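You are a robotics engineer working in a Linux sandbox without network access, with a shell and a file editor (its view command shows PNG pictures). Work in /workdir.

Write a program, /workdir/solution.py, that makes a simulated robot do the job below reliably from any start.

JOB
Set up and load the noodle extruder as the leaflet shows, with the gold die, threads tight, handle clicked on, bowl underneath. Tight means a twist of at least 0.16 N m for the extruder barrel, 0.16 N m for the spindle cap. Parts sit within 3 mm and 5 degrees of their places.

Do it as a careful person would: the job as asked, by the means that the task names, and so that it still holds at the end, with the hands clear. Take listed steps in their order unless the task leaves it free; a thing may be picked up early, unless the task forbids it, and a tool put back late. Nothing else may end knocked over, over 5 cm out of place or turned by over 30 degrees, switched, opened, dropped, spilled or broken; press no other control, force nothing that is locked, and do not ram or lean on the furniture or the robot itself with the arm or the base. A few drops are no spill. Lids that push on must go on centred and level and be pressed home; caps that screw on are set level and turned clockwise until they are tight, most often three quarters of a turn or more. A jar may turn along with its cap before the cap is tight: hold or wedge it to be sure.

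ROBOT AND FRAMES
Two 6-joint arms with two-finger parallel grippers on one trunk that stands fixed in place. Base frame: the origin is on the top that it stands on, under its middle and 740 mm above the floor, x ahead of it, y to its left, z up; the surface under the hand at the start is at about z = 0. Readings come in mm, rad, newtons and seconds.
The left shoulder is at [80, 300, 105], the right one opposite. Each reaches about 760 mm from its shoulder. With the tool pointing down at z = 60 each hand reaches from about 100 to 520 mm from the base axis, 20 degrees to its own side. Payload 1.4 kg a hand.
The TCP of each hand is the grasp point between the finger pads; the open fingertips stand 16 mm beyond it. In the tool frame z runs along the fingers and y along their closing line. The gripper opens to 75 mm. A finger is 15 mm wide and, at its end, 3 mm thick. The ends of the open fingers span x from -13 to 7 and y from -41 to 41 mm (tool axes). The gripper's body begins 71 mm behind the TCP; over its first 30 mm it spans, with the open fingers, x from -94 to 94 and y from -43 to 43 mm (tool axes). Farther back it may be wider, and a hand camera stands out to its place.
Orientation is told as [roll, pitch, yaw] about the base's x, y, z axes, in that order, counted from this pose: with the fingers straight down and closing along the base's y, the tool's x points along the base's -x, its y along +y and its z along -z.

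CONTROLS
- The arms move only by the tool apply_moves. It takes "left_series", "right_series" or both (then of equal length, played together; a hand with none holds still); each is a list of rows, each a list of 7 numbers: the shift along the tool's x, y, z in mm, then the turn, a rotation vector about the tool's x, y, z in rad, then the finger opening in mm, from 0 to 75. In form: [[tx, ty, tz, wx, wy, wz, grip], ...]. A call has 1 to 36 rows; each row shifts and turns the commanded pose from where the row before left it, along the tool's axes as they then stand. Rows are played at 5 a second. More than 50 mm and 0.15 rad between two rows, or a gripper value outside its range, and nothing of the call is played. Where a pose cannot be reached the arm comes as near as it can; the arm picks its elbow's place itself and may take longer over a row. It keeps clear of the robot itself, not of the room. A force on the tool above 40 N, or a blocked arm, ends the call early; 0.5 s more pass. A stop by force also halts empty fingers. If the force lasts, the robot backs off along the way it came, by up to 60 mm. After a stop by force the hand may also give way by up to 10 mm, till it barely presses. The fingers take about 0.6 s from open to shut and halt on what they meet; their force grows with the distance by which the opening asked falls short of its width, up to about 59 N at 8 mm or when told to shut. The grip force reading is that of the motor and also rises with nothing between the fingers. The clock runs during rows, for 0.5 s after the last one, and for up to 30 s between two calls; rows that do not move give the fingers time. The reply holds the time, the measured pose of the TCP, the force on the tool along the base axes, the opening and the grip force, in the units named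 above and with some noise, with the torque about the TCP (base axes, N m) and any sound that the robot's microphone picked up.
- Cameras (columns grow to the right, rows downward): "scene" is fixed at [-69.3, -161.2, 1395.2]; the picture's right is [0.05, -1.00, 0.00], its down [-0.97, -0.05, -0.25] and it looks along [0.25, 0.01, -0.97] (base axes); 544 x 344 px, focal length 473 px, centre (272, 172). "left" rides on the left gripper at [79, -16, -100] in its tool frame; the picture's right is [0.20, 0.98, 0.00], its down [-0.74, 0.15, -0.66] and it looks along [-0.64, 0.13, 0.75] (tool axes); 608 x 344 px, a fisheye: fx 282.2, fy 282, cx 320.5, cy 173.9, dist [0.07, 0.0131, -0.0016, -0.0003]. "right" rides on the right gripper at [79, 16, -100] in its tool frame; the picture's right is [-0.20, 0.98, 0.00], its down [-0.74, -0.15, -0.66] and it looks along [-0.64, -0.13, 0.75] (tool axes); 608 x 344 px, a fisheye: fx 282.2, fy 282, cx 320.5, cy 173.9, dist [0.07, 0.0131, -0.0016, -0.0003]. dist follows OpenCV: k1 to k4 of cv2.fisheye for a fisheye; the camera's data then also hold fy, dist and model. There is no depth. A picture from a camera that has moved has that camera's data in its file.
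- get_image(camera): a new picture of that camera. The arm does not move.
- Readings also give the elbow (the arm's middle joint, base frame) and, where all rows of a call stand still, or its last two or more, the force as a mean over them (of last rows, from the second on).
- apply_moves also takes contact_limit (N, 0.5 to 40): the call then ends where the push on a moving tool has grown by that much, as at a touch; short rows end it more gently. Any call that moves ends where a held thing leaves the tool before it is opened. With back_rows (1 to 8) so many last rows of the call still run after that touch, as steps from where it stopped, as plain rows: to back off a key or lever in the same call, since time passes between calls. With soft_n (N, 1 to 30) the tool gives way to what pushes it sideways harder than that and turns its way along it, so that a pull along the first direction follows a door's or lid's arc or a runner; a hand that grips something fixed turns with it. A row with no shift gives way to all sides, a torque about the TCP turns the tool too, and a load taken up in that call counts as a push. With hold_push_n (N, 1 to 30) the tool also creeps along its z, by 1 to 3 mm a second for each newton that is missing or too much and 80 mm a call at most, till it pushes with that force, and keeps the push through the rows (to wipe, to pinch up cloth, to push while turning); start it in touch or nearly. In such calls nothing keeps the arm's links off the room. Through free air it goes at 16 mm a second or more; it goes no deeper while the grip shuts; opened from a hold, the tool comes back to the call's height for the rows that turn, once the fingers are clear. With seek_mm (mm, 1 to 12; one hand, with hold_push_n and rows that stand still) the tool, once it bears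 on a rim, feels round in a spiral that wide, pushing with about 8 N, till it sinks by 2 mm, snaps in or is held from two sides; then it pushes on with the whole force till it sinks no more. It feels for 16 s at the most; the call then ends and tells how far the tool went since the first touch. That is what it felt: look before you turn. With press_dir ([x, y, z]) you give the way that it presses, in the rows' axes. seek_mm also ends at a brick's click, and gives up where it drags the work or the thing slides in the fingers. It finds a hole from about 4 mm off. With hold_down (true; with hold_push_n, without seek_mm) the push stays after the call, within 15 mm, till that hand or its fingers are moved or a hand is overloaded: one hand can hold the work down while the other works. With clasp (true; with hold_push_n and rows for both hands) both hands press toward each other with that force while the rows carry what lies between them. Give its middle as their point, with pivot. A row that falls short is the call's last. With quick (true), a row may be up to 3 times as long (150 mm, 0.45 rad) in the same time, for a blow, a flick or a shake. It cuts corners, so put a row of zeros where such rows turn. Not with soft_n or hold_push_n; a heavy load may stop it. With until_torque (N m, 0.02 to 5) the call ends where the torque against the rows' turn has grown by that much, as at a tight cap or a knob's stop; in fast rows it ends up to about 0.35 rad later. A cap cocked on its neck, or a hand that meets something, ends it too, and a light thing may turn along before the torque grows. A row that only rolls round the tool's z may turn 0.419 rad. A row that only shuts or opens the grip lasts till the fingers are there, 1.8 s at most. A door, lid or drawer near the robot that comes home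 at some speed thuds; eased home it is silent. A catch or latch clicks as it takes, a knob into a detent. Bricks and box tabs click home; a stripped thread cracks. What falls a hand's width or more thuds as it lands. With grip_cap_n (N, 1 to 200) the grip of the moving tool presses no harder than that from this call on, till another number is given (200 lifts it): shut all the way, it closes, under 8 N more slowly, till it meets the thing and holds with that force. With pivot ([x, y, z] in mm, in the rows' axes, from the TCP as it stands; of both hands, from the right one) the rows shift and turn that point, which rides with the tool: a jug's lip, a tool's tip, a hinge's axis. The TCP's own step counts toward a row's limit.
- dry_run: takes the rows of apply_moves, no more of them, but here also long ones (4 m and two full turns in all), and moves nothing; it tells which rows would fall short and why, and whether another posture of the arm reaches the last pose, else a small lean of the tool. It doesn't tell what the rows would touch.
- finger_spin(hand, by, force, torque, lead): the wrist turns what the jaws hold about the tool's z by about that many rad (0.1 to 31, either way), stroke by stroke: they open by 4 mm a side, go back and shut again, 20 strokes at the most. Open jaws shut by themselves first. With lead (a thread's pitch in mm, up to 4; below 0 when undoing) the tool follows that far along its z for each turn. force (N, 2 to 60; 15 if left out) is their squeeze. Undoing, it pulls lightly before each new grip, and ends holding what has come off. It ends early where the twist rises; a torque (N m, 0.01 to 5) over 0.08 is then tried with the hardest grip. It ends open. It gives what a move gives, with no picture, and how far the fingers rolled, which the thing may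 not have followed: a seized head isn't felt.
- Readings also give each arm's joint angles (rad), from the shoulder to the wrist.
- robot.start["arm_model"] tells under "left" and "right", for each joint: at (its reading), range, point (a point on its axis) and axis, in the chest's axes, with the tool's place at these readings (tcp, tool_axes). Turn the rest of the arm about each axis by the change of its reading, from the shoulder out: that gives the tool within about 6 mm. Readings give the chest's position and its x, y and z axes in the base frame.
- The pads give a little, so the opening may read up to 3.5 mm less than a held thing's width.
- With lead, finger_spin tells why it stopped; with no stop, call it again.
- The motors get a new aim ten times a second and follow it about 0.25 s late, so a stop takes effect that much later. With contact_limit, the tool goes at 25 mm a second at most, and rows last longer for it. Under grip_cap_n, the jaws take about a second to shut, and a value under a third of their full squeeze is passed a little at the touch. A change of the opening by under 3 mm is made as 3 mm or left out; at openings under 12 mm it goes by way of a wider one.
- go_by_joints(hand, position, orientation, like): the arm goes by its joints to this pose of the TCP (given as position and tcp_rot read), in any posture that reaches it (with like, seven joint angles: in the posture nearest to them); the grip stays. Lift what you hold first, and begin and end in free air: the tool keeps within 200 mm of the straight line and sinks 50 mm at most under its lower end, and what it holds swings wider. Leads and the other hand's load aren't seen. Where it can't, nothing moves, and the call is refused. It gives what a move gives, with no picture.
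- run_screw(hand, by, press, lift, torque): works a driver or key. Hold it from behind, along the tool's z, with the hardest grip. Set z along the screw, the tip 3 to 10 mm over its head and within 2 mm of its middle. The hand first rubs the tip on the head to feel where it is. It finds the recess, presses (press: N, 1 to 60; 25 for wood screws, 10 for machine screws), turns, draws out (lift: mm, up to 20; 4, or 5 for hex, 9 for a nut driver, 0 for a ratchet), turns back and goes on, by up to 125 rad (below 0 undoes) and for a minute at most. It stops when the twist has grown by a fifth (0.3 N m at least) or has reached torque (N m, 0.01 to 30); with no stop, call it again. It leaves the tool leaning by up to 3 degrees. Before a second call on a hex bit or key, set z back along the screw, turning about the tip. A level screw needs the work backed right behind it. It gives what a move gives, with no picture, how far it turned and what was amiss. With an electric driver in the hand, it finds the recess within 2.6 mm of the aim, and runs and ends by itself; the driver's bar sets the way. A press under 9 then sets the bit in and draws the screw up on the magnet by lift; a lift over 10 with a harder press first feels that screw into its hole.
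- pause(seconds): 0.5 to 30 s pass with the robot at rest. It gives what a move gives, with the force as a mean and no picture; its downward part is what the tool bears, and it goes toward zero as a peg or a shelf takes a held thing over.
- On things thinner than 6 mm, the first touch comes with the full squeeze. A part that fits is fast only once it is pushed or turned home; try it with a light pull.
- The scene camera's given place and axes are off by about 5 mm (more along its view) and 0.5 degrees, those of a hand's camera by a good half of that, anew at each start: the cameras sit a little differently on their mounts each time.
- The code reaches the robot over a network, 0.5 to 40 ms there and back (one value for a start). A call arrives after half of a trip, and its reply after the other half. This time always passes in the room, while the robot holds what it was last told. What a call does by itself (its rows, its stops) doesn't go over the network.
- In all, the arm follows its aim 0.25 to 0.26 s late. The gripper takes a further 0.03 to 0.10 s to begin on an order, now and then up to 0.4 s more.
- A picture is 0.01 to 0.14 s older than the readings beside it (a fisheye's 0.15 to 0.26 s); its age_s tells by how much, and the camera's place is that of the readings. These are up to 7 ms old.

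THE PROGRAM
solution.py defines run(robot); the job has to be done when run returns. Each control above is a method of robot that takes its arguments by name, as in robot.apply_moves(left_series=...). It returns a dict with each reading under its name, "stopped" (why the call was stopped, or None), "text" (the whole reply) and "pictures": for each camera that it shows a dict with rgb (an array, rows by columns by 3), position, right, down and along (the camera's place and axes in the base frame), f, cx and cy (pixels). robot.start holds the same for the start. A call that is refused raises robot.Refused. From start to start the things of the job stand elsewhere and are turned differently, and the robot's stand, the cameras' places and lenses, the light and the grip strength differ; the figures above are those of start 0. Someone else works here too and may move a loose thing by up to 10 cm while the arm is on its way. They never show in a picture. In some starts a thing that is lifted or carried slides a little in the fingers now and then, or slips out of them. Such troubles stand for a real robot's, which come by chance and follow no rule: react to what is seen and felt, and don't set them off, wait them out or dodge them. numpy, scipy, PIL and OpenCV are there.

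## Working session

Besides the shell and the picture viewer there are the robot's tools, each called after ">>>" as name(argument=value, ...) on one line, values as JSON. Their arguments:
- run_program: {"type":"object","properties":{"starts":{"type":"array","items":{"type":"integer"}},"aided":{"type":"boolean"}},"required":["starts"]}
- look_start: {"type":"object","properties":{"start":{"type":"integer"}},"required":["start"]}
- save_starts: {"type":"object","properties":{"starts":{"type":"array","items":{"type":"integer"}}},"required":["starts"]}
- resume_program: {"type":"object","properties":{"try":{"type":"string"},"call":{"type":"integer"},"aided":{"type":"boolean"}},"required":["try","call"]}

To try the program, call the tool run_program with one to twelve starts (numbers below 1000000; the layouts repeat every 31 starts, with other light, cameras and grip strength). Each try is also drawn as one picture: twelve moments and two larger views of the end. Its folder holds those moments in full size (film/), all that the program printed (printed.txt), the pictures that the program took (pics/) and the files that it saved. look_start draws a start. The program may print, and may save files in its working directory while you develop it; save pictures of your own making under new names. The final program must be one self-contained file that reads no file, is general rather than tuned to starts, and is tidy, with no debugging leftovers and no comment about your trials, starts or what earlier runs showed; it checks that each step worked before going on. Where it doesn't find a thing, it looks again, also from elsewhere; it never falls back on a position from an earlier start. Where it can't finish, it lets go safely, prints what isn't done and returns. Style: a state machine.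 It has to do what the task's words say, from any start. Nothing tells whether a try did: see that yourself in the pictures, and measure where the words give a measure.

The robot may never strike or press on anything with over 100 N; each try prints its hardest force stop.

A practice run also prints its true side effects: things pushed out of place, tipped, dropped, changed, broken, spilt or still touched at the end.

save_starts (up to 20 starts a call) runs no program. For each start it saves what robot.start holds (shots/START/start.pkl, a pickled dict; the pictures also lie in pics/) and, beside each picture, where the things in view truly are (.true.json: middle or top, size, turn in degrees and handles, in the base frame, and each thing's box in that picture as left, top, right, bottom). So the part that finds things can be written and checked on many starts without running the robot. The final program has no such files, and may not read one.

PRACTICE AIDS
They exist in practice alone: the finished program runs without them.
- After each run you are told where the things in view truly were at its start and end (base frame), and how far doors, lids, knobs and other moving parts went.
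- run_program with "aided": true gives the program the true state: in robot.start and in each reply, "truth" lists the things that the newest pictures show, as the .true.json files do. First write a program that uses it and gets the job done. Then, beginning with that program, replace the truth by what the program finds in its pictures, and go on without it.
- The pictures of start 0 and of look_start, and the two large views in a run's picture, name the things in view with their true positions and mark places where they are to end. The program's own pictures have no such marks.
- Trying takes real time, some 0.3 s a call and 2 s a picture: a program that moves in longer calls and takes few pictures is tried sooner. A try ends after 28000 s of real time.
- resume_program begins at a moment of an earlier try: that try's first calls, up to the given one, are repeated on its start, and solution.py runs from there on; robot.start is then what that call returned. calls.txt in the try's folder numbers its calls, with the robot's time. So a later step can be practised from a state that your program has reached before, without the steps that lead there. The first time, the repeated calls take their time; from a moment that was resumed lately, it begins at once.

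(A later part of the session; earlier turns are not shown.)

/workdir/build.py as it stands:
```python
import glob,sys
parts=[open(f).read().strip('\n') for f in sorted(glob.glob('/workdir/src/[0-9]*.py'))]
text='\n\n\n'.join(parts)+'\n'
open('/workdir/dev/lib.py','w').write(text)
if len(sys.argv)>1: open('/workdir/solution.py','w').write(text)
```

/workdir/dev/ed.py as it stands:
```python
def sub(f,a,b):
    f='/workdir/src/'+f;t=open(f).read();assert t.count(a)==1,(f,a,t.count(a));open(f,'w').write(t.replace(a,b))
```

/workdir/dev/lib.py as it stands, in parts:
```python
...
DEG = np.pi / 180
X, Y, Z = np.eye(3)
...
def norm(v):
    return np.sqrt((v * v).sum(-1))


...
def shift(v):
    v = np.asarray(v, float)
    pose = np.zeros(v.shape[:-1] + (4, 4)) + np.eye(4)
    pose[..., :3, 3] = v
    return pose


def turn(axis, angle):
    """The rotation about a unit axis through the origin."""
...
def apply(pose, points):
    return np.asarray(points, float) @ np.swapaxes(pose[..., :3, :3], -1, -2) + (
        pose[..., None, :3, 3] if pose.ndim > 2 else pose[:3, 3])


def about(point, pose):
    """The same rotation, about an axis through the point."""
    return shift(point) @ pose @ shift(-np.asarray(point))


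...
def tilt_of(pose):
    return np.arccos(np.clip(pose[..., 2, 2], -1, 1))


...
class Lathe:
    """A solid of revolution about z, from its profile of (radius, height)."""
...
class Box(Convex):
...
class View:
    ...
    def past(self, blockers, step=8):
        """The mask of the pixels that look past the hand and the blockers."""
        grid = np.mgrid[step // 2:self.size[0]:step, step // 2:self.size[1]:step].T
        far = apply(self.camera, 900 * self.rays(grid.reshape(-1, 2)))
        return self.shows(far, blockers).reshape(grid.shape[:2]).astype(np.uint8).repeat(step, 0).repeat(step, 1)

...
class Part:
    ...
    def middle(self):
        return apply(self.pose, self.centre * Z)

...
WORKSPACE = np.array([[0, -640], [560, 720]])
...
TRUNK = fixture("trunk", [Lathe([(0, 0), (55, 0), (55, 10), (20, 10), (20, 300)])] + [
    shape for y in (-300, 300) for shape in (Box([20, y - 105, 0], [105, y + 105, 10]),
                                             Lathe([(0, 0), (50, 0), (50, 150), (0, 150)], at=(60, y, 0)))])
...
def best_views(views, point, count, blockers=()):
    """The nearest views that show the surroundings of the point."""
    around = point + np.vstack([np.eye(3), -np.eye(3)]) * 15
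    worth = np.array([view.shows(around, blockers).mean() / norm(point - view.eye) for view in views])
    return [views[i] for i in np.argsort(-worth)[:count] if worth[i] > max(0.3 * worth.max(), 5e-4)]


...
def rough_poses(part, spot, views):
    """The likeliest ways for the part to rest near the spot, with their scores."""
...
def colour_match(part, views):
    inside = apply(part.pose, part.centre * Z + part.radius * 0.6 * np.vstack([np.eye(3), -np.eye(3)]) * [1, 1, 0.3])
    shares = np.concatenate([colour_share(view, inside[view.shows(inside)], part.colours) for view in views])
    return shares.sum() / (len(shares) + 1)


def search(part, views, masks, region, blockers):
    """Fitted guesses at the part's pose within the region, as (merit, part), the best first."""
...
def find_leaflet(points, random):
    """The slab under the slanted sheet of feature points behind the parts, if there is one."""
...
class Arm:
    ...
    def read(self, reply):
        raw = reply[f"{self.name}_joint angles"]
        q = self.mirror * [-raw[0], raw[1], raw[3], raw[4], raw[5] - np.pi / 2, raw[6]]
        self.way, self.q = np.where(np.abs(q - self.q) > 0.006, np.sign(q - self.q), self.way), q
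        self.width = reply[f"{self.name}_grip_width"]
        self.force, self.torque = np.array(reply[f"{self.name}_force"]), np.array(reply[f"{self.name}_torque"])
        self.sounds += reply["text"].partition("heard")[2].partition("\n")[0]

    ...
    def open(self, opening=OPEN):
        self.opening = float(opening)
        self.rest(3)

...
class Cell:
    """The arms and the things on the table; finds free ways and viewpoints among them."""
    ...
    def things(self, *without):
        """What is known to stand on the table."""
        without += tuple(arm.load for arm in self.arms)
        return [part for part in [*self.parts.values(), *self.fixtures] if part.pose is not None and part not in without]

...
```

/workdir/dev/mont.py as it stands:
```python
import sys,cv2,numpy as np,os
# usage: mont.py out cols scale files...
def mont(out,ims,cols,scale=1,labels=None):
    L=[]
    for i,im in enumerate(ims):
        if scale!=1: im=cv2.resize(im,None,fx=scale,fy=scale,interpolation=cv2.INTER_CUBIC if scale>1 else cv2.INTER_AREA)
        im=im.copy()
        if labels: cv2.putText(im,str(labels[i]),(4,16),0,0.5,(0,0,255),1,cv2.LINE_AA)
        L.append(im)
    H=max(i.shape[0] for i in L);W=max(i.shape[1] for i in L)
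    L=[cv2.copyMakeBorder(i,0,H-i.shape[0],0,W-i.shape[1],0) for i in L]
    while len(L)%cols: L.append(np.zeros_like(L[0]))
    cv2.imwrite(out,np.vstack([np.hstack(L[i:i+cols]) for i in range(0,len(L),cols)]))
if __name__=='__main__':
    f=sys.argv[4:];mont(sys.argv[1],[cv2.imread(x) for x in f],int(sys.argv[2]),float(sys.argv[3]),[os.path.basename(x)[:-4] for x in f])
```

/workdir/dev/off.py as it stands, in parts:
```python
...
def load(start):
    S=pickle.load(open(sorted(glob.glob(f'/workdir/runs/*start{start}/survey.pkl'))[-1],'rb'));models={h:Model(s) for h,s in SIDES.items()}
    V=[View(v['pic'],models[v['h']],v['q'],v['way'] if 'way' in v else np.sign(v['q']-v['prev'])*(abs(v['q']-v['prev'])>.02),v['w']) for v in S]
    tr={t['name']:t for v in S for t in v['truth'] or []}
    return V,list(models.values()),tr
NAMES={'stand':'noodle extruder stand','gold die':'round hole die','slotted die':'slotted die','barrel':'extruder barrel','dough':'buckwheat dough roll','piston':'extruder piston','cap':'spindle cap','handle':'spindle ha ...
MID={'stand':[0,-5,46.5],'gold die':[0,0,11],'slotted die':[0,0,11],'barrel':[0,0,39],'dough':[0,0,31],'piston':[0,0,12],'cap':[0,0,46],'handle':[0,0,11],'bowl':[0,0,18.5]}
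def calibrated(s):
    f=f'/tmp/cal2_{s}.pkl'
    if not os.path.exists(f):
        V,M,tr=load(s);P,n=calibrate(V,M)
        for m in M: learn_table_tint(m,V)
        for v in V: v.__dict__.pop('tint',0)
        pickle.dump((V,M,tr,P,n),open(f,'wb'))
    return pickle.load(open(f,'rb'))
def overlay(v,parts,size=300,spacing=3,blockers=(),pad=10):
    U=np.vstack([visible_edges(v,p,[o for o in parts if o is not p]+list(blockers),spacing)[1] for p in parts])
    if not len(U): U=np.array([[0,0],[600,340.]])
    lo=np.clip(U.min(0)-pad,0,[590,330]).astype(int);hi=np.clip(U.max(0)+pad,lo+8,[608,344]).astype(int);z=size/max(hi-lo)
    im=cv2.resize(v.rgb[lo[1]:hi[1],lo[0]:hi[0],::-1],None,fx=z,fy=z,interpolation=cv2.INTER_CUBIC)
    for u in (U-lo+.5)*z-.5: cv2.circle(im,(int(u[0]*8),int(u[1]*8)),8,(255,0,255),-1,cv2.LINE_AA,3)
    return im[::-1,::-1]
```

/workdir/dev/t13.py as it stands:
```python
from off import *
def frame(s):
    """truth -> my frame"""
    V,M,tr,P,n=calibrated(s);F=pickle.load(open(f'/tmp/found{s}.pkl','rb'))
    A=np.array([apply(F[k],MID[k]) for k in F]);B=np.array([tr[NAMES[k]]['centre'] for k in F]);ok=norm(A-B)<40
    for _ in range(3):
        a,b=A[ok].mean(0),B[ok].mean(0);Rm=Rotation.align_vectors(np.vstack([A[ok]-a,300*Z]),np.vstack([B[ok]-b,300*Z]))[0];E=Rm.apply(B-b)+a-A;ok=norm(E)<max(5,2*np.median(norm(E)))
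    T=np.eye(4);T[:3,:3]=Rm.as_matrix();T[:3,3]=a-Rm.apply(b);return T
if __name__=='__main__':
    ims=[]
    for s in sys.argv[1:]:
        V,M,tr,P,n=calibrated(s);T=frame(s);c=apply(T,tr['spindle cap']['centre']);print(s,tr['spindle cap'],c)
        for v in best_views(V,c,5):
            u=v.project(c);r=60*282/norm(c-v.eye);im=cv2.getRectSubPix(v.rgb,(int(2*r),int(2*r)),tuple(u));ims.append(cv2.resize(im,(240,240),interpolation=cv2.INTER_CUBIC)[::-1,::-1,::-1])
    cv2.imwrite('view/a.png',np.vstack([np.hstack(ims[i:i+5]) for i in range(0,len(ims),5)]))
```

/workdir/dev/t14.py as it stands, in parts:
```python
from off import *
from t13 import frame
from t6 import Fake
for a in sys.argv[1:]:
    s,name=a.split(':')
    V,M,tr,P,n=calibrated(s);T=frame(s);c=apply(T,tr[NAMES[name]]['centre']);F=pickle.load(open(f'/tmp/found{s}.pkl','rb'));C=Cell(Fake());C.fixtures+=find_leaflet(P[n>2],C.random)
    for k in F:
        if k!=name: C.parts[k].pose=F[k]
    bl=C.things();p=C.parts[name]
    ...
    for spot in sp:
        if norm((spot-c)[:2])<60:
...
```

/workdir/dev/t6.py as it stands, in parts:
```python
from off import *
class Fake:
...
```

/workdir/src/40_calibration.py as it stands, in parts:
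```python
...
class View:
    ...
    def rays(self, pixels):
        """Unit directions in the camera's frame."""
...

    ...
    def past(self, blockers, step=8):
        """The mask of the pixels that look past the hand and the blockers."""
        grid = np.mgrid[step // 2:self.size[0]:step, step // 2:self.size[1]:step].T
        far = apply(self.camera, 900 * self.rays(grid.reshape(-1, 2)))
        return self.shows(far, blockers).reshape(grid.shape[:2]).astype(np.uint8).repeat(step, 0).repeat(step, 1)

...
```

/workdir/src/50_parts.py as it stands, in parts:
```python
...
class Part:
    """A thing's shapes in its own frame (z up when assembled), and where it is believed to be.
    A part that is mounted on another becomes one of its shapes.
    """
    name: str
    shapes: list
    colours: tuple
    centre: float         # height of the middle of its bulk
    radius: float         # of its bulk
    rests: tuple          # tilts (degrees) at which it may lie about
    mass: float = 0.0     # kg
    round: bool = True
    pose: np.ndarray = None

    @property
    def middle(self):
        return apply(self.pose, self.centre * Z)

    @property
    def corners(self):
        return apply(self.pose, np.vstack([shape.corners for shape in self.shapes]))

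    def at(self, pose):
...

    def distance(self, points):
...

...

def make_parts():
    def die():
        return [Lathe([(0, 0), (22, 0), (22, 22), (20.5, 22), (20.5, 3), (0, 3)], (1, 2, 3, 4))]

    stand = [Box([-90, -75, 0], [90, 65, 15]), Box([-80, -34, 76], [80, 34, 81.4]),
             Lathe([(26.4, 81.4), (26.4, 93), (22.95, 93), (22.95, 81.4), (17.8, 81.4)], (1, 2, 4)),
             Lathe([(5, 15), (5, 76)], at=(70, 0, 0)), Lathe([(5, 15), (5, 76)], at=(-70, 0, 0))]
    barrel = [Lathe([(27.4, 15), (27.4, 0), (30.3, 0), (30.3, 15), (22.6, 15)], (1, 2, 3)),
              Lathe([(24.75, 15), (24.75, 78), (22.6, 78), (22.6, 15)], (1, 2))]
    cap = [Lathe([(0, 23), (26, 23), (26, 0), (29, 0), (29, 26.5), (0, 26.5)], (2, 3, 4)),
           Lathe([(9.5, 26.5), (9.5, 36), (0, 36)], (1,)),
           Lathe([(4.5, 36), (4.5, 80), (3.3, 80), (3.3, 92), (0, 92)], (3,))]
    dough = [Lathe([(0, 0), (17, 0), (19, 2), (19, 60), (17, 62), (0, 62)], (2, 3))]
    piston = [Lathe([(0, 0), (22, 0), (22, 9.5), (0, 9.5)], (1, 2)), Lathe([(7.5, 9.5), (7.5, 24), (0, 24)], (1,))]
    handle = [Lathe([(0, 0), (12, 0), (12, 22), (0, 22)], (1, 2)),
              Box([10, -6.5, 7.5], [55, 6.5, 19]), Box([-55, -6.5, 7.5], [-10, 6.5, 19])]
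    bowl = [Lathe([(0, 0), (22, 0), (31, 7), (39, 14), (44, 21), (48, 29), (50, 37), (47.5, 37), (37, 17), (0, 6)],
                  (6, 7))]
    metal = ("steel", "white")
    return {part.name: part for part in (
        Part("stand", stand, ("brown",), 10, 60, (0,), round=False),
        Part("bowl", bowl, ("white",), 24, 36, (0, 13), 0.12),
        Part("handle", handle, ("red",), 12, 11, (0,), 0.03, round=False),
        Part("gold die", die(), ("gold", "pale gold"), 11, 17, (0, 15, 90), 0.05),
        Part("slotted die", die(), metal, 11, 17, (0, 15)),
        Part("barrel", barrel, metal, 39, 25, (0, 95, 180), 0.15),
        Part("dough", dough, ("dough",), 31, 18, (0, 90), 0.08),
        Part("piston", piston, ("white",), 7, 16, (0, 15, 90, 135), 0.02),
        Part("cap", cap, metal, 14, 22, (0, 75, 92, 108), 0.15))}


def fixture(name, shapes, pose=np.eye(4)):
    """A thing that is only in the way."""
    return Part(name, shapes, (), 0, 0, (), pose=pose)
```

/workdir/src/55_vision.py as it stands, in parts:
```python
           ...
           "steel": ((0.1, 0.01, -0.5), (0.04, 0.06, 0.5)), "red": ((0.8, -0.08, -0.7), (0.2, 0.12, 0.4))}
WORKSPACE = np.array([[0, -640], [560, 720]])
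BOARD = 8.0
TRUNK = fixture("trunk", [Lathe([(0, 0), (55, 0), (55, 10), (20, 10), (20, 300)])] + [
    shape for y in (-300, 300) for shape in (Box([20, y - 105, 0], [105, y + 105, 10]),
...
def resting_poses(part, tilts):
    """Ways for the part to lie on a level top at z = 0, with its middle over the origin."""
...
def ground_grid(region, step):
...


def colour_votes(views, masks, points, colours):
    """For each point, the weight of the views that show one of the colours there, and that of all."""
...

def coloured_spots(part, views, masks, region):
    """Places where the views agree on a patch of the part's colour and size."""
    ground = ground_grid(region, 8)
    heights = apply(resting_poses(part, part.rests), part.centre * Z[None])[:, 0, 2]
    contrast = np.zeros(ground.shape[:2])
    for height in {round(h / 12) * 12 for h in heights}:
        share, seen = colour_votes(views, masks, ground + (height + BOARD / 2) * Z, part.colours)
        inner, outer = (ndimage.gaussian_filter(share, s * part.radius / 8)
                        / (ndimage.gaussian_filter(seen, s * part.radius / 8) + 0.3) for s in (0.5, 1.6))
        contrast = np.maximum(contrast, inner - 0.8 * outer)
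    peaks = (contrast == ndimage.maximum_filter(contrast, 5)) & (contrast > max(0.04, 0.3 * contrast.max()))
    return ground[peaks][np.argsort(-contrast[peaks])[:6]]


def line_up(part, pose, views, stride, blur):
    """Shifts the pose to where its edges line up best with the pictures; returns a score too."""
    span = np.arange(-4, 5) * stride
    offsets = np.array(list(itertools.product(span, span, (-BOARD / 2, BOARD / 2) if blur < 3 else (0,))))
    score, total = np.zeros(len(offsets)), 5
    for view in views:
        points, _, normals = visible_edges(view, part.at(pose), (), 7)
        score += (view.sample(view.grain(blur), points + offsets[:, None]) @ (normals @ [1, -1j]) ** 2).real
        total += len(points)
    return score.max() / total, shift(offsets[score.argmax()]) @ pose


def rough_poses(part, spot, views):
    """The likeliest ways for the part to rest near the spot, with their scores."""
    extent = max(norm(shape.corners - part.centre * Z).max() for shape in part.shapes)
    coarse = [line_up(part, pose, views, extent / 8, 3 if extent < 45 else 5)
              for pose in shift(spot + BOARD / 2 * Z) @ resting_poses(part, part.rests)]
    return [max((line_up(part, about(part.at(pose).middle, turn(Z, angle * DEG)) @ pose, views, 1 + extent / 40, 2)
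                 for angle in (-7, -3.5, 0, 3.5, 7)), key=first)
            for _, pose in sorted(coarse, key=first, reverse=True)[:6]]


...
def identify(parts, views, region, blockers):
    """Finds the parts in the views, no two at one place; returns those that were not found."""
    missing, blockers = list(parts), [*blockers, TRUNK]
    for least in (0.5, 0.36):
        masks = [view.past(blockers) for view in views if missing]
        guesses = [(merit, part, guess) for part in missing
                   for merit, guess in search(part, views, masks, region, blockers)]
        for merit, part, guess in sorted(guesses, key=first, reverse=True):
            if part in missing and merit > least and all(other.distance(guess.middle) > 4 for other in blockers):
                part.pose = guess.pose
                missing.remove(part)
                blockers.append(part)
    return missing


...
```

```bash
cd /workdir; python3 - <<'EOF'
import sys;sys.path.insert(0,'dev')
from ed import sub
t=open('src/50_parts.py').read();a=t.index('def make_parts');b=t.index('    metal = ')
t=t[:a]+'''def make_parts():
    die = [Lathe([(0, 0), (21.2, 0), (21.8, 0.8), (21.8, 21.8), (20.8, 21.8), (20.8, 1.6), (0, 1.6)], (2, 3, 5))]
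    stand = [Box([-80, -65, 0], [80, 55, 7.3], drawn=False), Box([-90, -75, 7.3], [90, 64.5, 15]),
             Lathe([(5.4, 15), (5.4, 76)], at=(70, 0, 0)), Lathe([(5.4, 15), (5.4, 76)], at=(-70, 0, 0)),
             Box([-80, -34, 76], [80, 34, 81.3]),
             Lathe([(26.3, 81.3), (26.3, 93), (22.9, 93), (22.9, 81.3), (17.8, 81.3)], (1, 2, 4))]
    barrel = [Lathe([(27.6, 15), (27.6, 0), (30, 0), (30, 15), (22.6, 15)], (1, 2, 3)),
              Lathe([(25, 15), (25, 78), (22.6, 78), (22.6, 15)], (1, 2))]
    cap = [Lathe([(0, 24.5), (25.9, 24.5), (25.9, 0), (28.7, 0), (28.7, 29.6), (0, 29.6)], (2, 3, 4)),
           Lathe([(10, 29.6), (10, 39.5), (0, 39.5)], (1,)),
           Lathe([(5.3, 39.5), (5.3, 81.5), (3.7, 81.5), (3.7, 91.8), (0, 91.8)], (3,))]
    dough = [Lathe([(0, 0), (16.5, 0), (19, 3.8), (19, 58.2), (16.5, 62), (0, 62)], (2, 3))]
    piston = [Lathe([(0, 0), (21, 0), (22, 1), (22, 9.3), (0, 9.3)], (2, 3)),
              Lathe([(7.6, 9.3), (7.6, 23.6), (0, 23.6)], (1,))]
    handle = [Lathe([(0, 0.3), (11.7, 0.3), (11.7, 21.4), (0, 21.4)], (1, 2)),
              Box([10, -6.5, 7.5], [55, 6.5, 16.5]), Box([-55, -6.5, 7.5], [-10, 6.5, 16.5])]
    bowl = [Lathe([(0, 0), (22, 0), (31, 7), (38, 14), (42.5, 21), (45.8, 29), (50.2, 37.2), (47.4, 37.2), (37, 17), (0, 6)],
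                  (6, 7))]
'''+t[b:]
t=t.replace('die()','die').replace('(0, 75, 92, 108), 0.15)','(0, 75, 92, 108), 0.15, marks=[(gold, 35, 9)])').replace('("gold", "pale gold")','gold').replace('metal = ("steel", "white")','metal, gold = ("steel", "white"), ("gold", "pale gold")')
t=t.replace('''    pose: np.ndarray = None
''','''    marks: list = field(default_factory=list)  # colours, height and radius of further patches to spot it by
    pose: np.ndarray = None
''')
open('src/50_parts.py','w').write(t)
t=open('src/55_vision.py').read();a=t.index('def coloured_spots');b=t.index('def line_up')
t=t[:a]+'''def coloured_spots(part, views, masks, region):
    """Places where the views agree on a patch of the colour and size of one on the part."""
    ground, spots = ground_grid(region, 7), []
    for colours, centre, radius in [(part.colours, part.centre, part.radius)] + part.marks:
        heights = apply(resting_poses(part, part.rests), centre * Z[None])[:, 0, 2]
        contrast = np.zeros(ground.shape[:2])
        for height in {round(h / 12) * 12 for h in heights}:
            share, seen = colour_votes(views, masks, ground + (height + BOARD / 2) * Z, colours)
            inner, outer = (ndimage.gaussian_filter(share, s * radius / 7)
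                            / (ndimage.gaussian_filter(seen, s * radius / 7) + 0.3) for s in (0.5, 1.6))
            contrast = np.maximum(contrast, inner - 0.8 * outer)
        peaks = (contrast == ndimage.maximum_filter(contrast, 5)) & (contrast > max(0.04, 0.25 * contrast.max()))
        spots.extend(ground[peaks][np.argsort(-contrast[peaks])[:5]])
    return spots


'''+t[b:]
open('src/55_vision.py','w').write(t)
sub('55_vision.py','''            if part in missing and merit > least and all(other.distance(guess.middle) > 4 for other in blockers):
''','''            if part in missing and merit > least and not any(
                    other.distance(guess.middle) < 4 or other.distance(guess.corners).min() < -10 for other in blockers):
''')
EOF
python3 build.py;(python3 dev/t6.py 33 37 38 39 40 > /tmp/a.txt &  python3 dev/t6.py 41 42 43 44 45 > /tmp/b.txt; wait); cat /tmp/a.txt /tmp/b.txt | sed 's/leaflet.*//'
```

```text
start 33 t34 [-0.  -0.   2.9] [-14.8  16.8   2.2] missing [] 
 stand 1 -1 -1 T0 | bowl 0 2 -1 T0 | handle 0 2 1 T1 | gold d -1 -2 0 T0 | slotte -2 -3 5 T2 | barrel 0 -2 1 T0 | dough 0 2 0 T0 | piston -1 1 1 T-0 | cap 0 -2 -1 T-0 |
start 37 t31 [-0.4 -0.2  0.2] [ 8.4 -2.7  1.8] missing [] 
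 stand 0 0 -1 T1 | bowl 0 2 -2 T1 | handle -1 2 2 T1 | gold d 0 -1 0 T5 | slotte -1 -3 2 T1 | barrel 1 -1 -2 T-0 | dough 0 1 -1 T1 | piston 0 1 2 T-1 | cap 0 -1 0 T-1 |
start 38 t30 [-0.3 -0.4 -3.8] [ -0.7 -15.6   2.1] missing [] 
 stand 1 1 -2 T1 | bowl 0 1 -1 T1 | handle 0 1 1 T1 | gold d -1 -1 -1 T0 | slotte 0 -2 3 T2 | barrel 1 -1 1 T-1 | dough 0 0 0 T0 | piston 0 1 1 T1 | cap 1 0 -2 T-2 |
start 39 t32 [-0.  -0.3  0.9] [8.7 4.3 1.9] missing [] 
 stand 0 0 -1 T1 | bowl 0 0 -1 T1 | handle 0 1 0 T1 | gold d -1 -1 -1 T4 | slotte -1 -2 2 T2 | barrel 0 1 -1 T-0 | dough 0 1 0 T0 | piston 0 0 2 T-0 | cap 1 0 0 T0 |
start 40 t35 [ 0.  -0.8 -0. ] [ 8.1 -0.   3.3] missing [] 
 stand 0 0 0 T1 | bowl 0 -1 -1 T1 | handle 0 -1 -1 T2 | gold d 2 0 -4 T2 | slotte -2 0 2 T9 | barrel 0 1 1 T0 | dough 0 0 1 T1 | piston 0 -1 3 T2 | cap 1 1 -1 T-0 |
start 41 t28 [ 0.  -0.6  0.1] [-1.3 -3.   5.1] missing [] 
 stand 1 0 -1 T1 | bowl 1 -2 -2 T1 | handle 0 -1 -1 T2 | gold d 0 1 -1 T3 | slotte 0 1 -1 T4 | barrel 0 0 3 T1 | dough -3 0 2 T-2 | piston 0 -1 1 T1 | cap 0 1 -1 T-1 |
start 42 t51 [ 0.1 -0.2  0.8] [-15.8   3.2   3.6] missing ['cap'] 
 stand 0 0 0 T1 | bowl 0 1 -2 T1 | handle 0 1 1 T3 | gold d 0 -1 0 T-2 | slotte 29 -665 10 T6 | barrel 0 0 -1 T0 | dough 0 0 3 T0 | piston -27 667 -6 T140 |
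start 43 t31 [-0.1 -0.5 -0.4] [2.  0.2 3. ] missing [] 
 stand 0 0 -1 T1 | bowl 0 0 -1 T1 | handle -1 0 1 T2 | gold d 0 1 -1 T1 | slotte -1 -2 3 T1 | barrel 1 1 -1 T-1 | dough 0 0 -1 T1 | piston 0 0 2 T1 | cap 1 0 -2 T0 |
start 44 t32 [ 0.  -0.3  1.1] [4.2 4.1 4.2] missing [] 
 stand 0 -1 -1 T1 | bowl 1 -1 -2 T1 | handle 0 0 1 T2 | gold d -1 0 1 T3 | slotte 1 2 -1 T1 | barrel 1 1 0 T-0 | dough 1 0 -1 T1 | piston -1 0 2 T-0 | cap -1 0 0 T-0 |
start 45 t32 [-0.1 -0.2  0.7] [8.8 3.4 1.6] missing [] 
 stand 0 0 -2 T1 | bowl 1 -1 -1 T1 | handle 0 -1 1 T1 | gold d 0 0 0 T5 | slotte 0 0 0 T2 | barrel 0 1 1 T-0 | dough 0 0 -1 T1 | piston -1 0 2 T1 | cap 0 0 1 T0 |
```

```bash
cd /workdir; python3 - <<'EOF'
import sys;sys.path.insert(0,'dev')
from ed import sub
sub('50_parts.py','''    die = [Lathe([(0, 0), (21.2, 0), (21.8, 0.8), (21.8, 21.8), (20.8, 21.8), (20.8, 1.6), (0, 1.6)], (2, 3, 5))]
''','''    die = [(0, 0), (21.2, 0), (21.8, 0.8), (21.8, 21.8), (20.8, 21.8), (20.8, 1.6), (0, 1.6)]
''')
sub('50_parts.py','"gold die", die,','"gold die", [Lathe(die, (2, 3, 5))],')
sub('50_parts.py','"slotted die", die,','"slotted die", [Lathe(die, (2, 3))],')
EOF
python3 build.py; cat > dev/t17.py <<'EOF'
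from off import *
from t13 import frame
from t6 import Fake
for s in sys.argv[2:]:
    V,M,tr,P,n=calibrated(s);T=frame(s);F=pickle.load(open(f'/tmp/found{s}.pkl','rb'));c=Cell(Fake());bl=find_leaflet(P[n>2],c.random)+[c.stand.at(F['stand']),TRUNK];masks=[v.past(bl) for v in V]
    C={k:apply(T,tr[NAMES[k]]['centre']) for k in NAMES}
    for name in sys.argv[1].split(','):
        R=search(c.parts[name],V,masks,WORKSPACE,bl);o={}
        for m,g in R:
            k=min(C,key=lambda k:norm(C[k]-g.middle));o.setdefault((k if norm(C[k]-g.middle)<45 else '-',int(round(tilt_of(g.pose)/DEG/45)*45)),round(float(m),2))
        print(s,name,o)
EOF
(python3 dev/t17.py "piston,slotted die,cap" 33 37 38 39 40 > /tmp/a.txt &  python3 dev/t17.py "piston,slotted die,cap" 41 42 43 44 45 > /tmp/b.txt; wait); cat /tmp/a.txt /tmp/b.txt
```

```text
33 piston {('piston', 0): 0.75, ('piston', 135): 0.41, ('bowl', 135): 0.26}
33 slotted die {('slotted die', 0): 0.72, ('piston', 0): 0.4}
33 cap {('cap', 90): 0.7, ('barrel', 90): 0.26, ('slotted die', 90): 0.24}
37 piston {('piston', 0): 0.79, ('slotted die', 135): 0.65}
37 slotted die {('slotted die', 0): 0.8, ('piston', 0): 0.58, ('piston', 45): 0.4}
37 cap {('cap', 90): 0.69}
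38 piston {('piston', 0): 0.73, ('piston', 135): 0.6, ('slotted die', 135): 0.59}
38 slotted die {('slotted die', 0): 0.71, ('piston', 0): 0.45}
38 cap {('cap', 90): 0.64, ('barrel', 90): 0.29, ('slotted die', 90): 0.23}
39 piston {('piston', 0): 0.79, ('slotted die', 135): 0.6}
39 slotted die {('slotted die', 0): 0.75, ('piston', 0): 0.45}
39 cap {('cap', 90): 0.73, ('bowl', 90): 0.26, ('slotted die', 90): 0.2}
40 piston {('piston', 0): 0.71, ('piston', 135): 0.41, ('bowl', 135): 0.26}
40 slotted die {('slotted die', 0): 0.59, ('piston', 0): 0.46}
40 cap {('cap', 90): 0.51, ('slotted die', 90): 0.19}
41 piston {('piston', 0): 0.77, ('slotted die', 135): 0.6}
41 slotted die {('slotted die', 0): 0.71, ('piston', 0): 0.51}
41 cap {('cap', 90): 0.66, ('barrel', 90): 0.33, ('slotted die', 90): 0.23}
42 piston {('slotted die', 135): 0.59, ('piston', 135): 0.56}
42 slotted die {('slotted die', 0): 0.59, ('piston', 0): 0.52}
42 cap {('barrel', 90): 0.22, ('bowl', 90): 0.19}
43 piston {('piston', 0): 0.81, ('slotted die', 135): 0.55, ('piston', 135): 0.42}
43 slotted die {('slotted die', 0): 0.73, ('piston', 0): 0.43}
43 cap {('cap', 90): 0.73, ('cap', 135): 0.48, ('slotted die', 90): 0.24}
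44 piston {('piston', 0): 0.77, ('piston', 180): 0.71, ('bowl', 135): 0.24}
44 slotted die {('slotted die', 0): 0.65, ('piston', 0): 0.5}
44 cap {('cap', 90): 0.66, ('barrel', 90): 0.42, ('slotted die', 90): 0.21}
45 piston {('piston', 0): 0.75, ('slotted die', 135): 0.54, ('piston', 135): 0.49}
45 slotted die {('slotted die', 0): 0.64, ('piston', 0): 0.56}
45 cap {('cap', 90): 0.64, ('barrel', 90): 0.25}
```

```bash
cd /workdir; python3 - <<'EOF'
import sys;sys.path.insert(0,'dev')
from ed import sub
sub('55_vision.py','''    coarse = [line_up(part, pose, views, extent / 8, 3 if extent < 45 else 5)
              for pose in shift(spot + BOARD / 2 * Z) @ resting_poses(part, part.rests)]
    return [max((line_up(part, about(part.at(pose).middle, turn(Z, angle * DEG)) @ pose, views, 1 + extent / 40, 2)
                 for angle in (-7, -3.5, 0, 3.5, 7)), key=first)
            for _, pose in sorted(coarse, key=first, reverse=True)[:6]]
''','''    coarse = []
    for tilt in part.rests:
        tried = [line_up(part, pose, views, extent / 8, 3 if extent < 45 else 5)
                 for pose in shift(spot + BOARD / 2 * Z) @ resting_poses(part, [tilt])]
        coarse += sorted(tried, key=first)[-max(2, 6 // len(part.rests)):]
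    return [max((line_up(part, about(part.at(pose).middle, turn(Z, angle * DEG)) @ pose, views, 1 + extent / 40, 2)
                 for angle in (-7, -3.5, 0, 3.5, 7)), key=first) for _, pose in coarse]
''')
sub('55_vision.py','''    """Finds the parts in the views, no two at one place; returns those that were not found."""''','''    """Finds the parts in the views, no two at one place; returns those that were not found.

    A second pass is less strict, and also allows for parts that have toppled.
    """''')
sub('55_vision.py','''    for least in (0.5, 0.36):
''','''    for least, toppled in ((0.5, False), (0.36, True)):
''')
sub('55_vision.py','''        guesses = [(merit, part, guess) for part in missing
                   for merit, guess in search(part, views, masks, region, blockers)]
''','''        guesses = [(merit, part, guess) for part in missing for merit, guess in search(
            replace(part, rests=part.rests + toppled * part.falls), views, masks, region, blockers)]
''')
t=open('src/50_parts.py').read();a=t.index('        Part("stand"');b=t.index('def fixture')
t=t[:a]+'''        Part("stand", stand, ("brown",), 10, 60, (0,), round=False),
        Part("bowl", bowl, ("white",), 24, 36, (0, 13), (), 0.12),
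        Part("handle", handle, ("red",), 12, 11, (0,), (90, 180), 0.03, round=False),
        Part("gold die", [Lathe(die, (2, 3, 5))], gold, 11, 17, (0, 15), (90, 180), 0.05),
        Part("slotted die", [Lathe(die, (2, 3))], metal, 11, 17, (0, 15)),
        Part("barrel", barrel, metal, 39, 25, (95,), (0, 180), 0.15),
        Part("dough", dough, ("dough",), 31, 18, (0, 90), (), 0.08),
        Part("piston", piston, ("white",), 7, 16, (0, 15), (90, 135), 0.02),
        Part("cap", cap, metal, 14, 22, (75, 92, 108), (0,), 0.15, marks=[(gold, 35, 9)]))}


'''+t[b:]
t=t.replace('''    mass: float''','''    falls: tuple = ()     # further tilts at which it may end up
    mass: float''')
open('src/50_parts.py','w').write(t)
EOF
python3 build.py; python3 dev/t17.py "piston,cap" 42; python3 dev/t14.py 42:cap
```

```text
42 piston {('piston', 0): 0.74, ('slotted die', 0): 0.48}
42 cap {('barrel', 90): 0.25}
42 [407. 108.  17.] [[504.0, -185.0], [63.0, -388.0], [7.0, -45.0], [0.0, 46.0], [63.0, 4.0], [210.0, 389.0], [189.0, 389.0], [553.0, -339.0], [301.0, 403.0], [294.0, 375.0], [419.028291426338, 88.3832615511104], [395.028291426338, 128.3832615511104]] [('leaflet', np.float64(43.0))]
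   0.13 col 0.60 err 27 -> sup 0.21 err 27
   0.17 col 0.74 err 56 -> sup 0.25 err 56
   0.12 col 0.74 err 25 -> sup 0.15 err 26
   0.18 col 0.72 err 15 -> sup 0.33 err 4
   0.14 col 0.72 err 21 -> sup 0.21 err 22
   0.22 col 0.83 err 8 -> sup 0.50 err 2
   0.12 col 0.12 err 63 -> sup 0.12 err 61
   0.15 col 0.79 err 59 -> sup 0.18 err 58
   0.12 col 0.88 err 47 -> sup 0.22 err 48
   0.11 col 0.17 err 53 -> sup 0.12 err 53
   0.14 col 0.69 err 20 -> sup 0.18 err 21
   0.21 col 0.87 err 12 -> sup 0.33 err 5
```

```bash
cd /workdir; cat > dev/t18.py <<'EOF'
from off import *
from t13 import frame
from t6 import Fake
ims=[]
for s in sys.argv[1:]:
    V,M,tr,P,n=calibrated(s);T=frame(s);F=pickle.load(open(f'/tmp/found{s}.pkl','rb'));c=Cell(Fake());L=find_leaflet(P[n>2],c.random)
    bl=[c.parts[k].at(F[k]) for k in F if k!='cap']+[TRUNK];t=apply(T,tr['spindle cap']['centre']);row=[]
    for b in (bl+L,bl):
        masks=[v.past(b) for v in V];g=ground_grid(WORKSPACE,7)
        for col,h,r in ((('gold','pale gold'),28,9),(('steel','white'),28,22)):
            sh,se=colour_votes(V,masks,g+h*Z,col);i,o=(ndimage.gaussian_filter(sh,k*r/7)/(ndimage.gaussian_filter(se,k*r/7)+.3) for k in(.5,1.6));C=i-.8*o
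            im=cv2.applyColorMap(np.uint8(np.clip(C*(1200 if r<10 else 600),0,255)),cv2.COLORMAP_JET);im=cv2.resize(im,None,fx=2,fy=2,interpolation=0);u=(t[:2]-WORKSPACE[0])/3.5;cv2.circle(im,(int(u[1]),int(u[0])),16,(255,255,255));ims.append(im[::-1,::-1])
mont('view/a.png',ims,4)
EOF
python3 dev/t18.py 42 37 45 40 33
```

```text
(no output)
```

View /workdir/view/a.png

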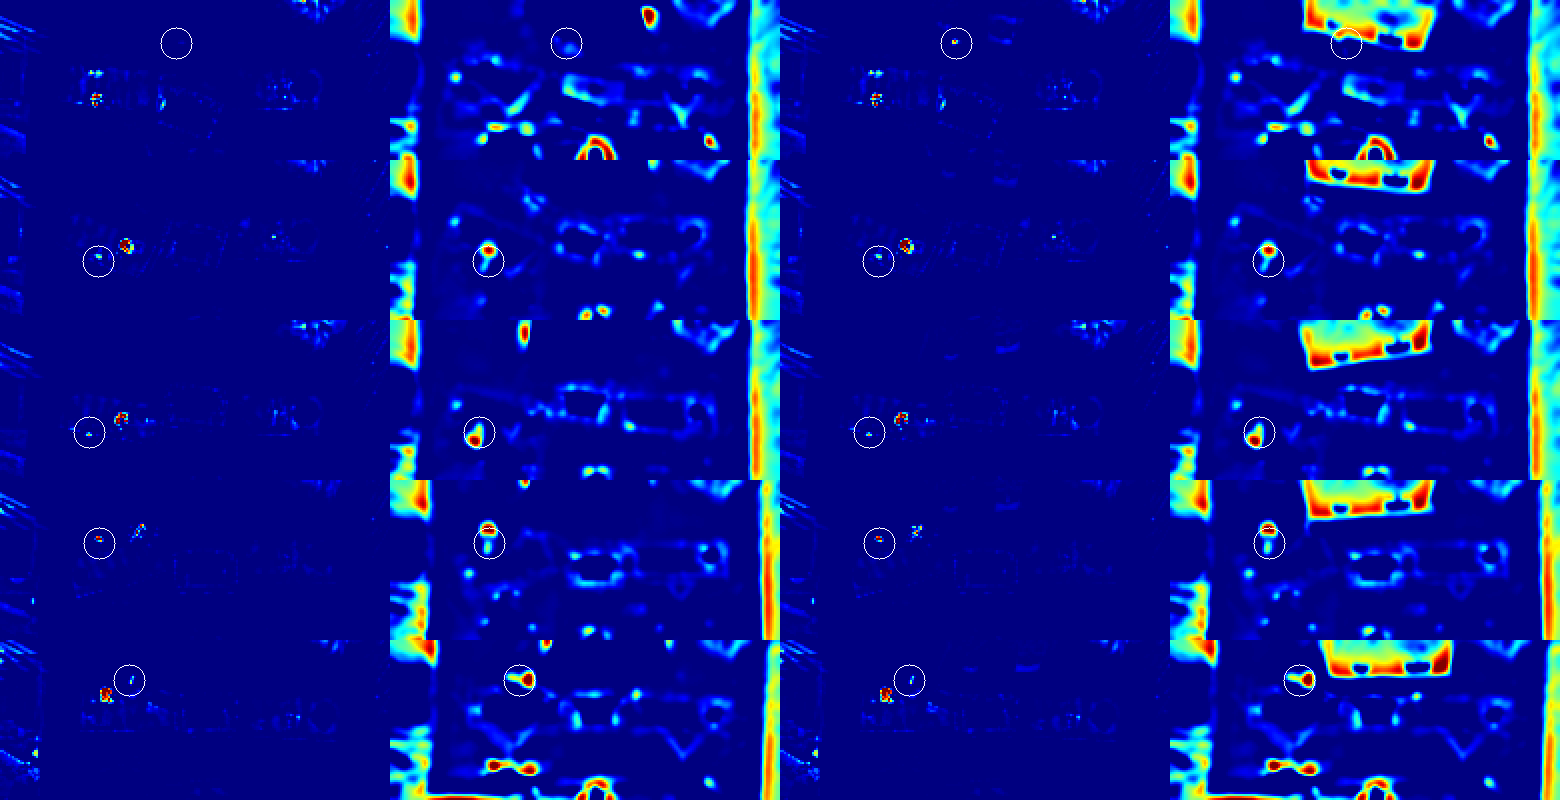

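```bash
cd /workdir; python3 - <<'EOF'
import sys;sys.path.insert(0,'dev')
from ed import sub
sub('40_calibration.py','''        """The mask of the pixels that look past the hand and the blockers."""''','''        """The mask of the pixels that look past the hand and the blockers, down to the table."""''')
sub('40_calibration.py','''        far = apply(self.camera, 900 * self.rays(grid.reshape(-1, 2)))
''','''        rays = self.rays(grid.reshape(-1, 2)) @ self.camera[:3, :3].T
        far = self.eye + rays * self.eye[2] / np.maximum(-rays[:, 2:], 0.2)
''')
sub('55_vision.py','''def coloured_spots(part, views, masks, region):
    """Places''','''def coloured_spots(part, views, masks, region, blockers):
    """Free places''')
sub('55_vision.py','''    ground, spots = ground_grid(region, 7), []
''','''    ground, spots = ground_grid(region, 7), []
    free = np.all([other.distance(ground + 18 * Z) > 10 for other in blockers], 0)
''')
sub('55_vision.py','np.maximum(contrast, inner - 0.8 * outer)','np.maximum(contrast, free * (inner - 0.8 * outer))')
sub('55_vision.py','max(0.04, 0.25 * contrast.max())','max(0.04, 0.15 * contrast.max())')
sub('55_vision.py','coloured_spots(part, views, masks, region):\n        near','coloured_spots(part, views, masks, region, blockers):\n        near')
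sub('55_vision.py','Lathe([(0, 0), (55, 0), (55, 10), (20, 10), (20, 300)])','Lathe([(0, 0), (65, 0), (65, 10), (20, 10), (20, 300)])')
sub('55_vision.py','[[0, -640], [560, 720]]','[[0, -620], [530, 720]]')
EOF
python3 build.py;(python3 dev/t6.py 33 37 38 39 40 > /tmp/a.txt &  python3 dev/t6.py 41 42 43 44 45 > /tmp/b.txt; wait); cat /tmp/a.txt /tmp/b.txt | sed 's/leaflet.*//'
```

```text
start 33 t28 [ 0.  -0.   2.9] [-14.9  16.8   2.3] missing [] 
 stand 1 -1 -1 T0 | bowl 0 2 -1 T0 | handle 0 2 1 T1 | gold d -1 -2 0 T1 | slotte -2 -4 5 T1 | barrel 0 -2 1 T0 | dough 0 2 0 T0 | piston -1 1 1 T-0 | cap 0 -2 0 T-0 |
start 37 t26 [-0.3 -0.2  0.3] [ 8.3 -2.8  2. ] missing [] 
 stand 0 0 -1 T1 | bowl 0 2 -2 T1 | handle -1 1 2 T1 | gold d 0 -1 0 T5 | slotte -1 -3 1 T1 | barrel 0 -1 -2 T-0 | dough 0 1 -1 T1 | piston 0 1 2 T-1 | cap 0 -1 1 T-1 |
start 38 t32 [-0.4 -0.2 -3.8] [ -3.3 -14.6   1.9] missing [] 
 stand 1 1 -2 T1 | bowl 0 1 -1 T1 | handle 0 1 1 T1 | gold d -1 -1 -2 T0 | slotte 0 -3 2 T2 | barrel 1 -1 0 T-1 | dough 0 0 0 T0 | piston 0 1 1 T1 | cap -275 -32 7 T-19 |
start 39 t26 [ 0.  -0.3  1. ] [8.5 4.2 2.2] missing [] 
 stand 0 0 -1 T1 | bowl 0 0 -1 T1 | handle 0 1 0 T1 | gold d 0 -1 -1 T3 | slotte 0 -1 0 T2 | barrel 0 0 0 T-0 | dough 0 1 0 T0 | piston 0 0 2 T-1 | cap 1 0 0 T0 |
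start 40 t28 [ 0.  -0.8  0. ] [8.  0.  3.5] missing [] 
 stand 0 0 0 T1 | bowl 0 -1 -1 T1 | handle 0 -1 -1 T2 | gold d 2 0 -3 T2 | slotte -1 0 2 T5 | barrel 0 1 1 T0 | dough 0 0 0 T1 | piston 0 -1 3 T2 | cap 1 1 -1 T-0 |
start 41 t28 [ 0.  -0.6  0.1] [-1.3 -3.   5.2] missing [] 
 stand 1 0 -1 T1 | bowl 1 -2 -2 T1 | handle 0 -1 -1 T2 | gold d 0 1 -1 T3 | slotte 1 1 -1 T6 | barrel 0 0 3 T1 | dough -3 0 2 T-2 | piston 0 -1 1 T1 | cap 0 1 -1 T-1 |
start 42 t41 [ 0.2 -0.3  0.8] [-16.6   3.4   4.2] missing ['cap'] 
 stand 0 0 0 T1 | bowl 0 1 -2 T1 | handle 0 1 1 T3 | gold d 0 -2 1 T-2 | slotte 1 0 -2 T3 | barrel -1 -1 0 T0 | dough 0 0 3 T-0 | piston 0 1 0 T0 |
start 43 t27 [-0.1 -0.5 -0.4] [1.9 0.1 3.1] missing [] 
 stand 0 0 -1 T1 | bowl 0 0 -1 T1 | handle -1 0 1 T2 | gold d 0 1 -1 T2 | slotte -1 -1 2 T2 | barrel 0 1 -1 T-1 | dough 0 0 0 T1 | piston 0 0 3 T1 | cap 0 0 -1 T0 |
start 44 t27 [ 0.  -0.3  1.1] [4.1 4.2 4.2] missing [] 
 stand 0 -1 -1 T1 | bowl 1 -1 -2 T1 | handle 0 0 1 T2 | gold d -1 0 1 T3 | slotte 1 2 -1 T2 | barrel 1 1 0 T-0 | dough 1 0 -1 T1 | piston -1 0 3 T-0 | cap -1 0 0 T-0 |
start 45 t28 [-0.  -0.2  0.7] [8.7 3.2 1.8] missing [] 
 stand 0 0 -1 T1 | bowl 1 -1 -1 T1 | handle 0 -1 1 T1 | gold d 0 0 0 T3 | slotte 1 1 -2 T2 | barrel 0 1 1 T-0 | dough 0 0 -1 T1 | piston 0 0 2 T1 | cap 0 0 2 T0 |
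```

```bash
cd /workdir; cat > dev/t14.py <<'EOF'
from off import *
from t13 import frame
from t6 import Fake
ims=[]
for a in sys.argv[1:]:
    s,name=a.split(':')
    V,M,tr,P,n=calibrated(s);T=frame(s);c=apply(T,tr[NAMES[name]]['centre']);F=pickle.load(open(f'/tmp/found{s}.pkl','rb'));C=Cell(Fake());C.fixtures+=find_leaflet(P[n>2],C.random)
    for k in F:
        if k!=name: C.parts[k].pose=F[k]
    bl=C.things()+[TRUNK];p=C.parts[name];p=replace(p,rests=p.rests+p.falls);masks=[v.past(bl) for v in V]
    sp=np.array(coloured_spots(p,V,masks,WORKSPACE,bl));print(s,c.round(),sp[:,:2].tolist())
    for spot in sp:
        near=best_views(V,spot+25*Z,4,bl);R=sorted(rough_poses(p,spot,near),key=first)[::-1]
        print('  ',spot[:2],[('%.2f c%.2f e%.0f'%(sc,colour_match(p.at(pose),near),norm(apply(pose,MID[name])-c))) for sc,pose in R[:3]])
    R=search(p,V,masks,WORKSPACE,bl);print([(round(float(m),2),g.middle.round().tolist(),round(tilt_of(g.pose)/DEG)) for m,g in R])
    g=p.at(F.get(name,R[0][1].pose));ims+=[overlay(v,[g],250,pad=20,blockers=bl) for v in best_views(V,g.middle,6,bl)]
mont('view/a.png',ims,6)
EOF
python3 dev/t14.py 38:cap 42:cap
```

```text
38 [426. 385.  21.] [[434.0, 360.0], [448.0, 640.0], [0.0, -438.0], [0.0, -515.0], [182.0, 339.0], [315.0, 220.0], [105.0, 605.0], [455.0, 717.0], [42.0, 598.0], [406.0, 717.0]]
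   [434. 360.] ['0.23 c0.89 e51', '0.21 c0.89 e49', '0.18 c0.94 e50']
   [448. 640.] ['0.10 c0.95 e292', '0.10 c0.95 e277', '0.09 c0.95 e278']
   [   0. -438.] ['0.22 c0.81 e959', '0.20 c0.00 e961', '0.20 c0.71 e961']
   [   0. -515.] ['0.19 c0.62 e1024', '0.16 c0.83 e1030', '0.16 c0.81 e1035']
   [182. 339.] ['0.37 c0.89 e276', '0.37 c0.87 e286', '0.33 c0.87 e264']
   [315. 220.] ['0.23 c0.04 e154', '0.22 c0.04 e173', '0.19 c0.00 e198']
   [105. 605.] ['0.19 c0.48 e387', '0.18 c0.45 e384', '0.17 c0.50 e384']
   [455. 717.] ['0.18 c0.89 e383', '0.17 c0.86 e356', '0.16 c0.94 e395']
   [ 42. 598.] ['0.14 c0.67 e466', '0.13 c0.67 e469', '0.12 c0.78 e453']
   [406. 717.] ['0.21 c0.71 e395', '0.18 c0.71 e395', '0.18 c0.71 e373']
[(0.59, [186.0, 338.0, 31.0], 93), (0.58, [186.0, 339.0, 34.0], 93), (0.38, [192.0, 342.0, 30.0], 106), (0.36, [195.0, 340.0, 36.0], 105), (0.3, [201.0, 345.0, 32.0], 73), (0.29, [433.0, 357.0, 30.0], 108), (0.27, [185.0, 340.0, 22.0], 3), (0.25, [178.0, 338.0, 39.0], 73)]
42 [407. 108.  16.] [[434.0, 129.0], [525.0, -179.0], [490.0, 654.0], [112.0, 353.0], [147.0, -298.0], [413.0, 108.0], [294.0, 374.0], [161.0, -396.0], [217.0, -277.0], [525.0, -340.0]]
   [434. 129.] ['0.19 c0.80 e10', '0.17 c0.73 e15', '0.14 c0.78 e58']
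   [ 525. -179.] ['0.18 c0.64 e290', '0.10 c0.68 e318', '0.09 c0.65 e289']
   [490. 654.] ['0.12 c0.68 e564', '0.11 c0.68 e555', '0.10 c0.69 e561']
   [112. 353.] ['0.20 c0.92 e402', '0.17 c0.92 e419', '0.16 c0.92 e412']
   [ 147. -298.] ['0.12 c0.15 e465', '0.11 c0.30 e522', '0.10 c0.32 e439']
   [413. 108.] ['0.17 c0.72 e16', '0.14 c0.73 e65', '0.14 c0.74 e56']
   [294. 374.] ['0.21 c0.84 e287', '0.21 c0.00 e299', '0.20 c0.79 e284']
   [ 161. -396.] ['0.11 c0.32 e513', '0.11 c0.04 e523', '0.10 c0.07 e513']
   [ 217. -277.] ['0.14 c0.11 e409', '0.14 c0.04 e437', '0.12 c0.00 e427']
   [ 525. -340.] ['0.23 c0.21 e468', '0.22 c0.15 e474', '0.21 c0.20 e461']
[(0.42, [109.0, 343.0, 31.0], 71), (0.33, [431.0, 122.0, 26.0], 108), (0.29, [324.0, 384.0, 35.0], 66), (0.23, [327.0, 386.0, 35.0], 67), (0.21, [100.0, 347.0, 26.0], 91), (0.21, [102.0, 342.0, 34.0], 90), (0.2, [334.0, 371.0, 29.0], 92), (0.17, [332.0, 373.0, 38.0], 89)]
```

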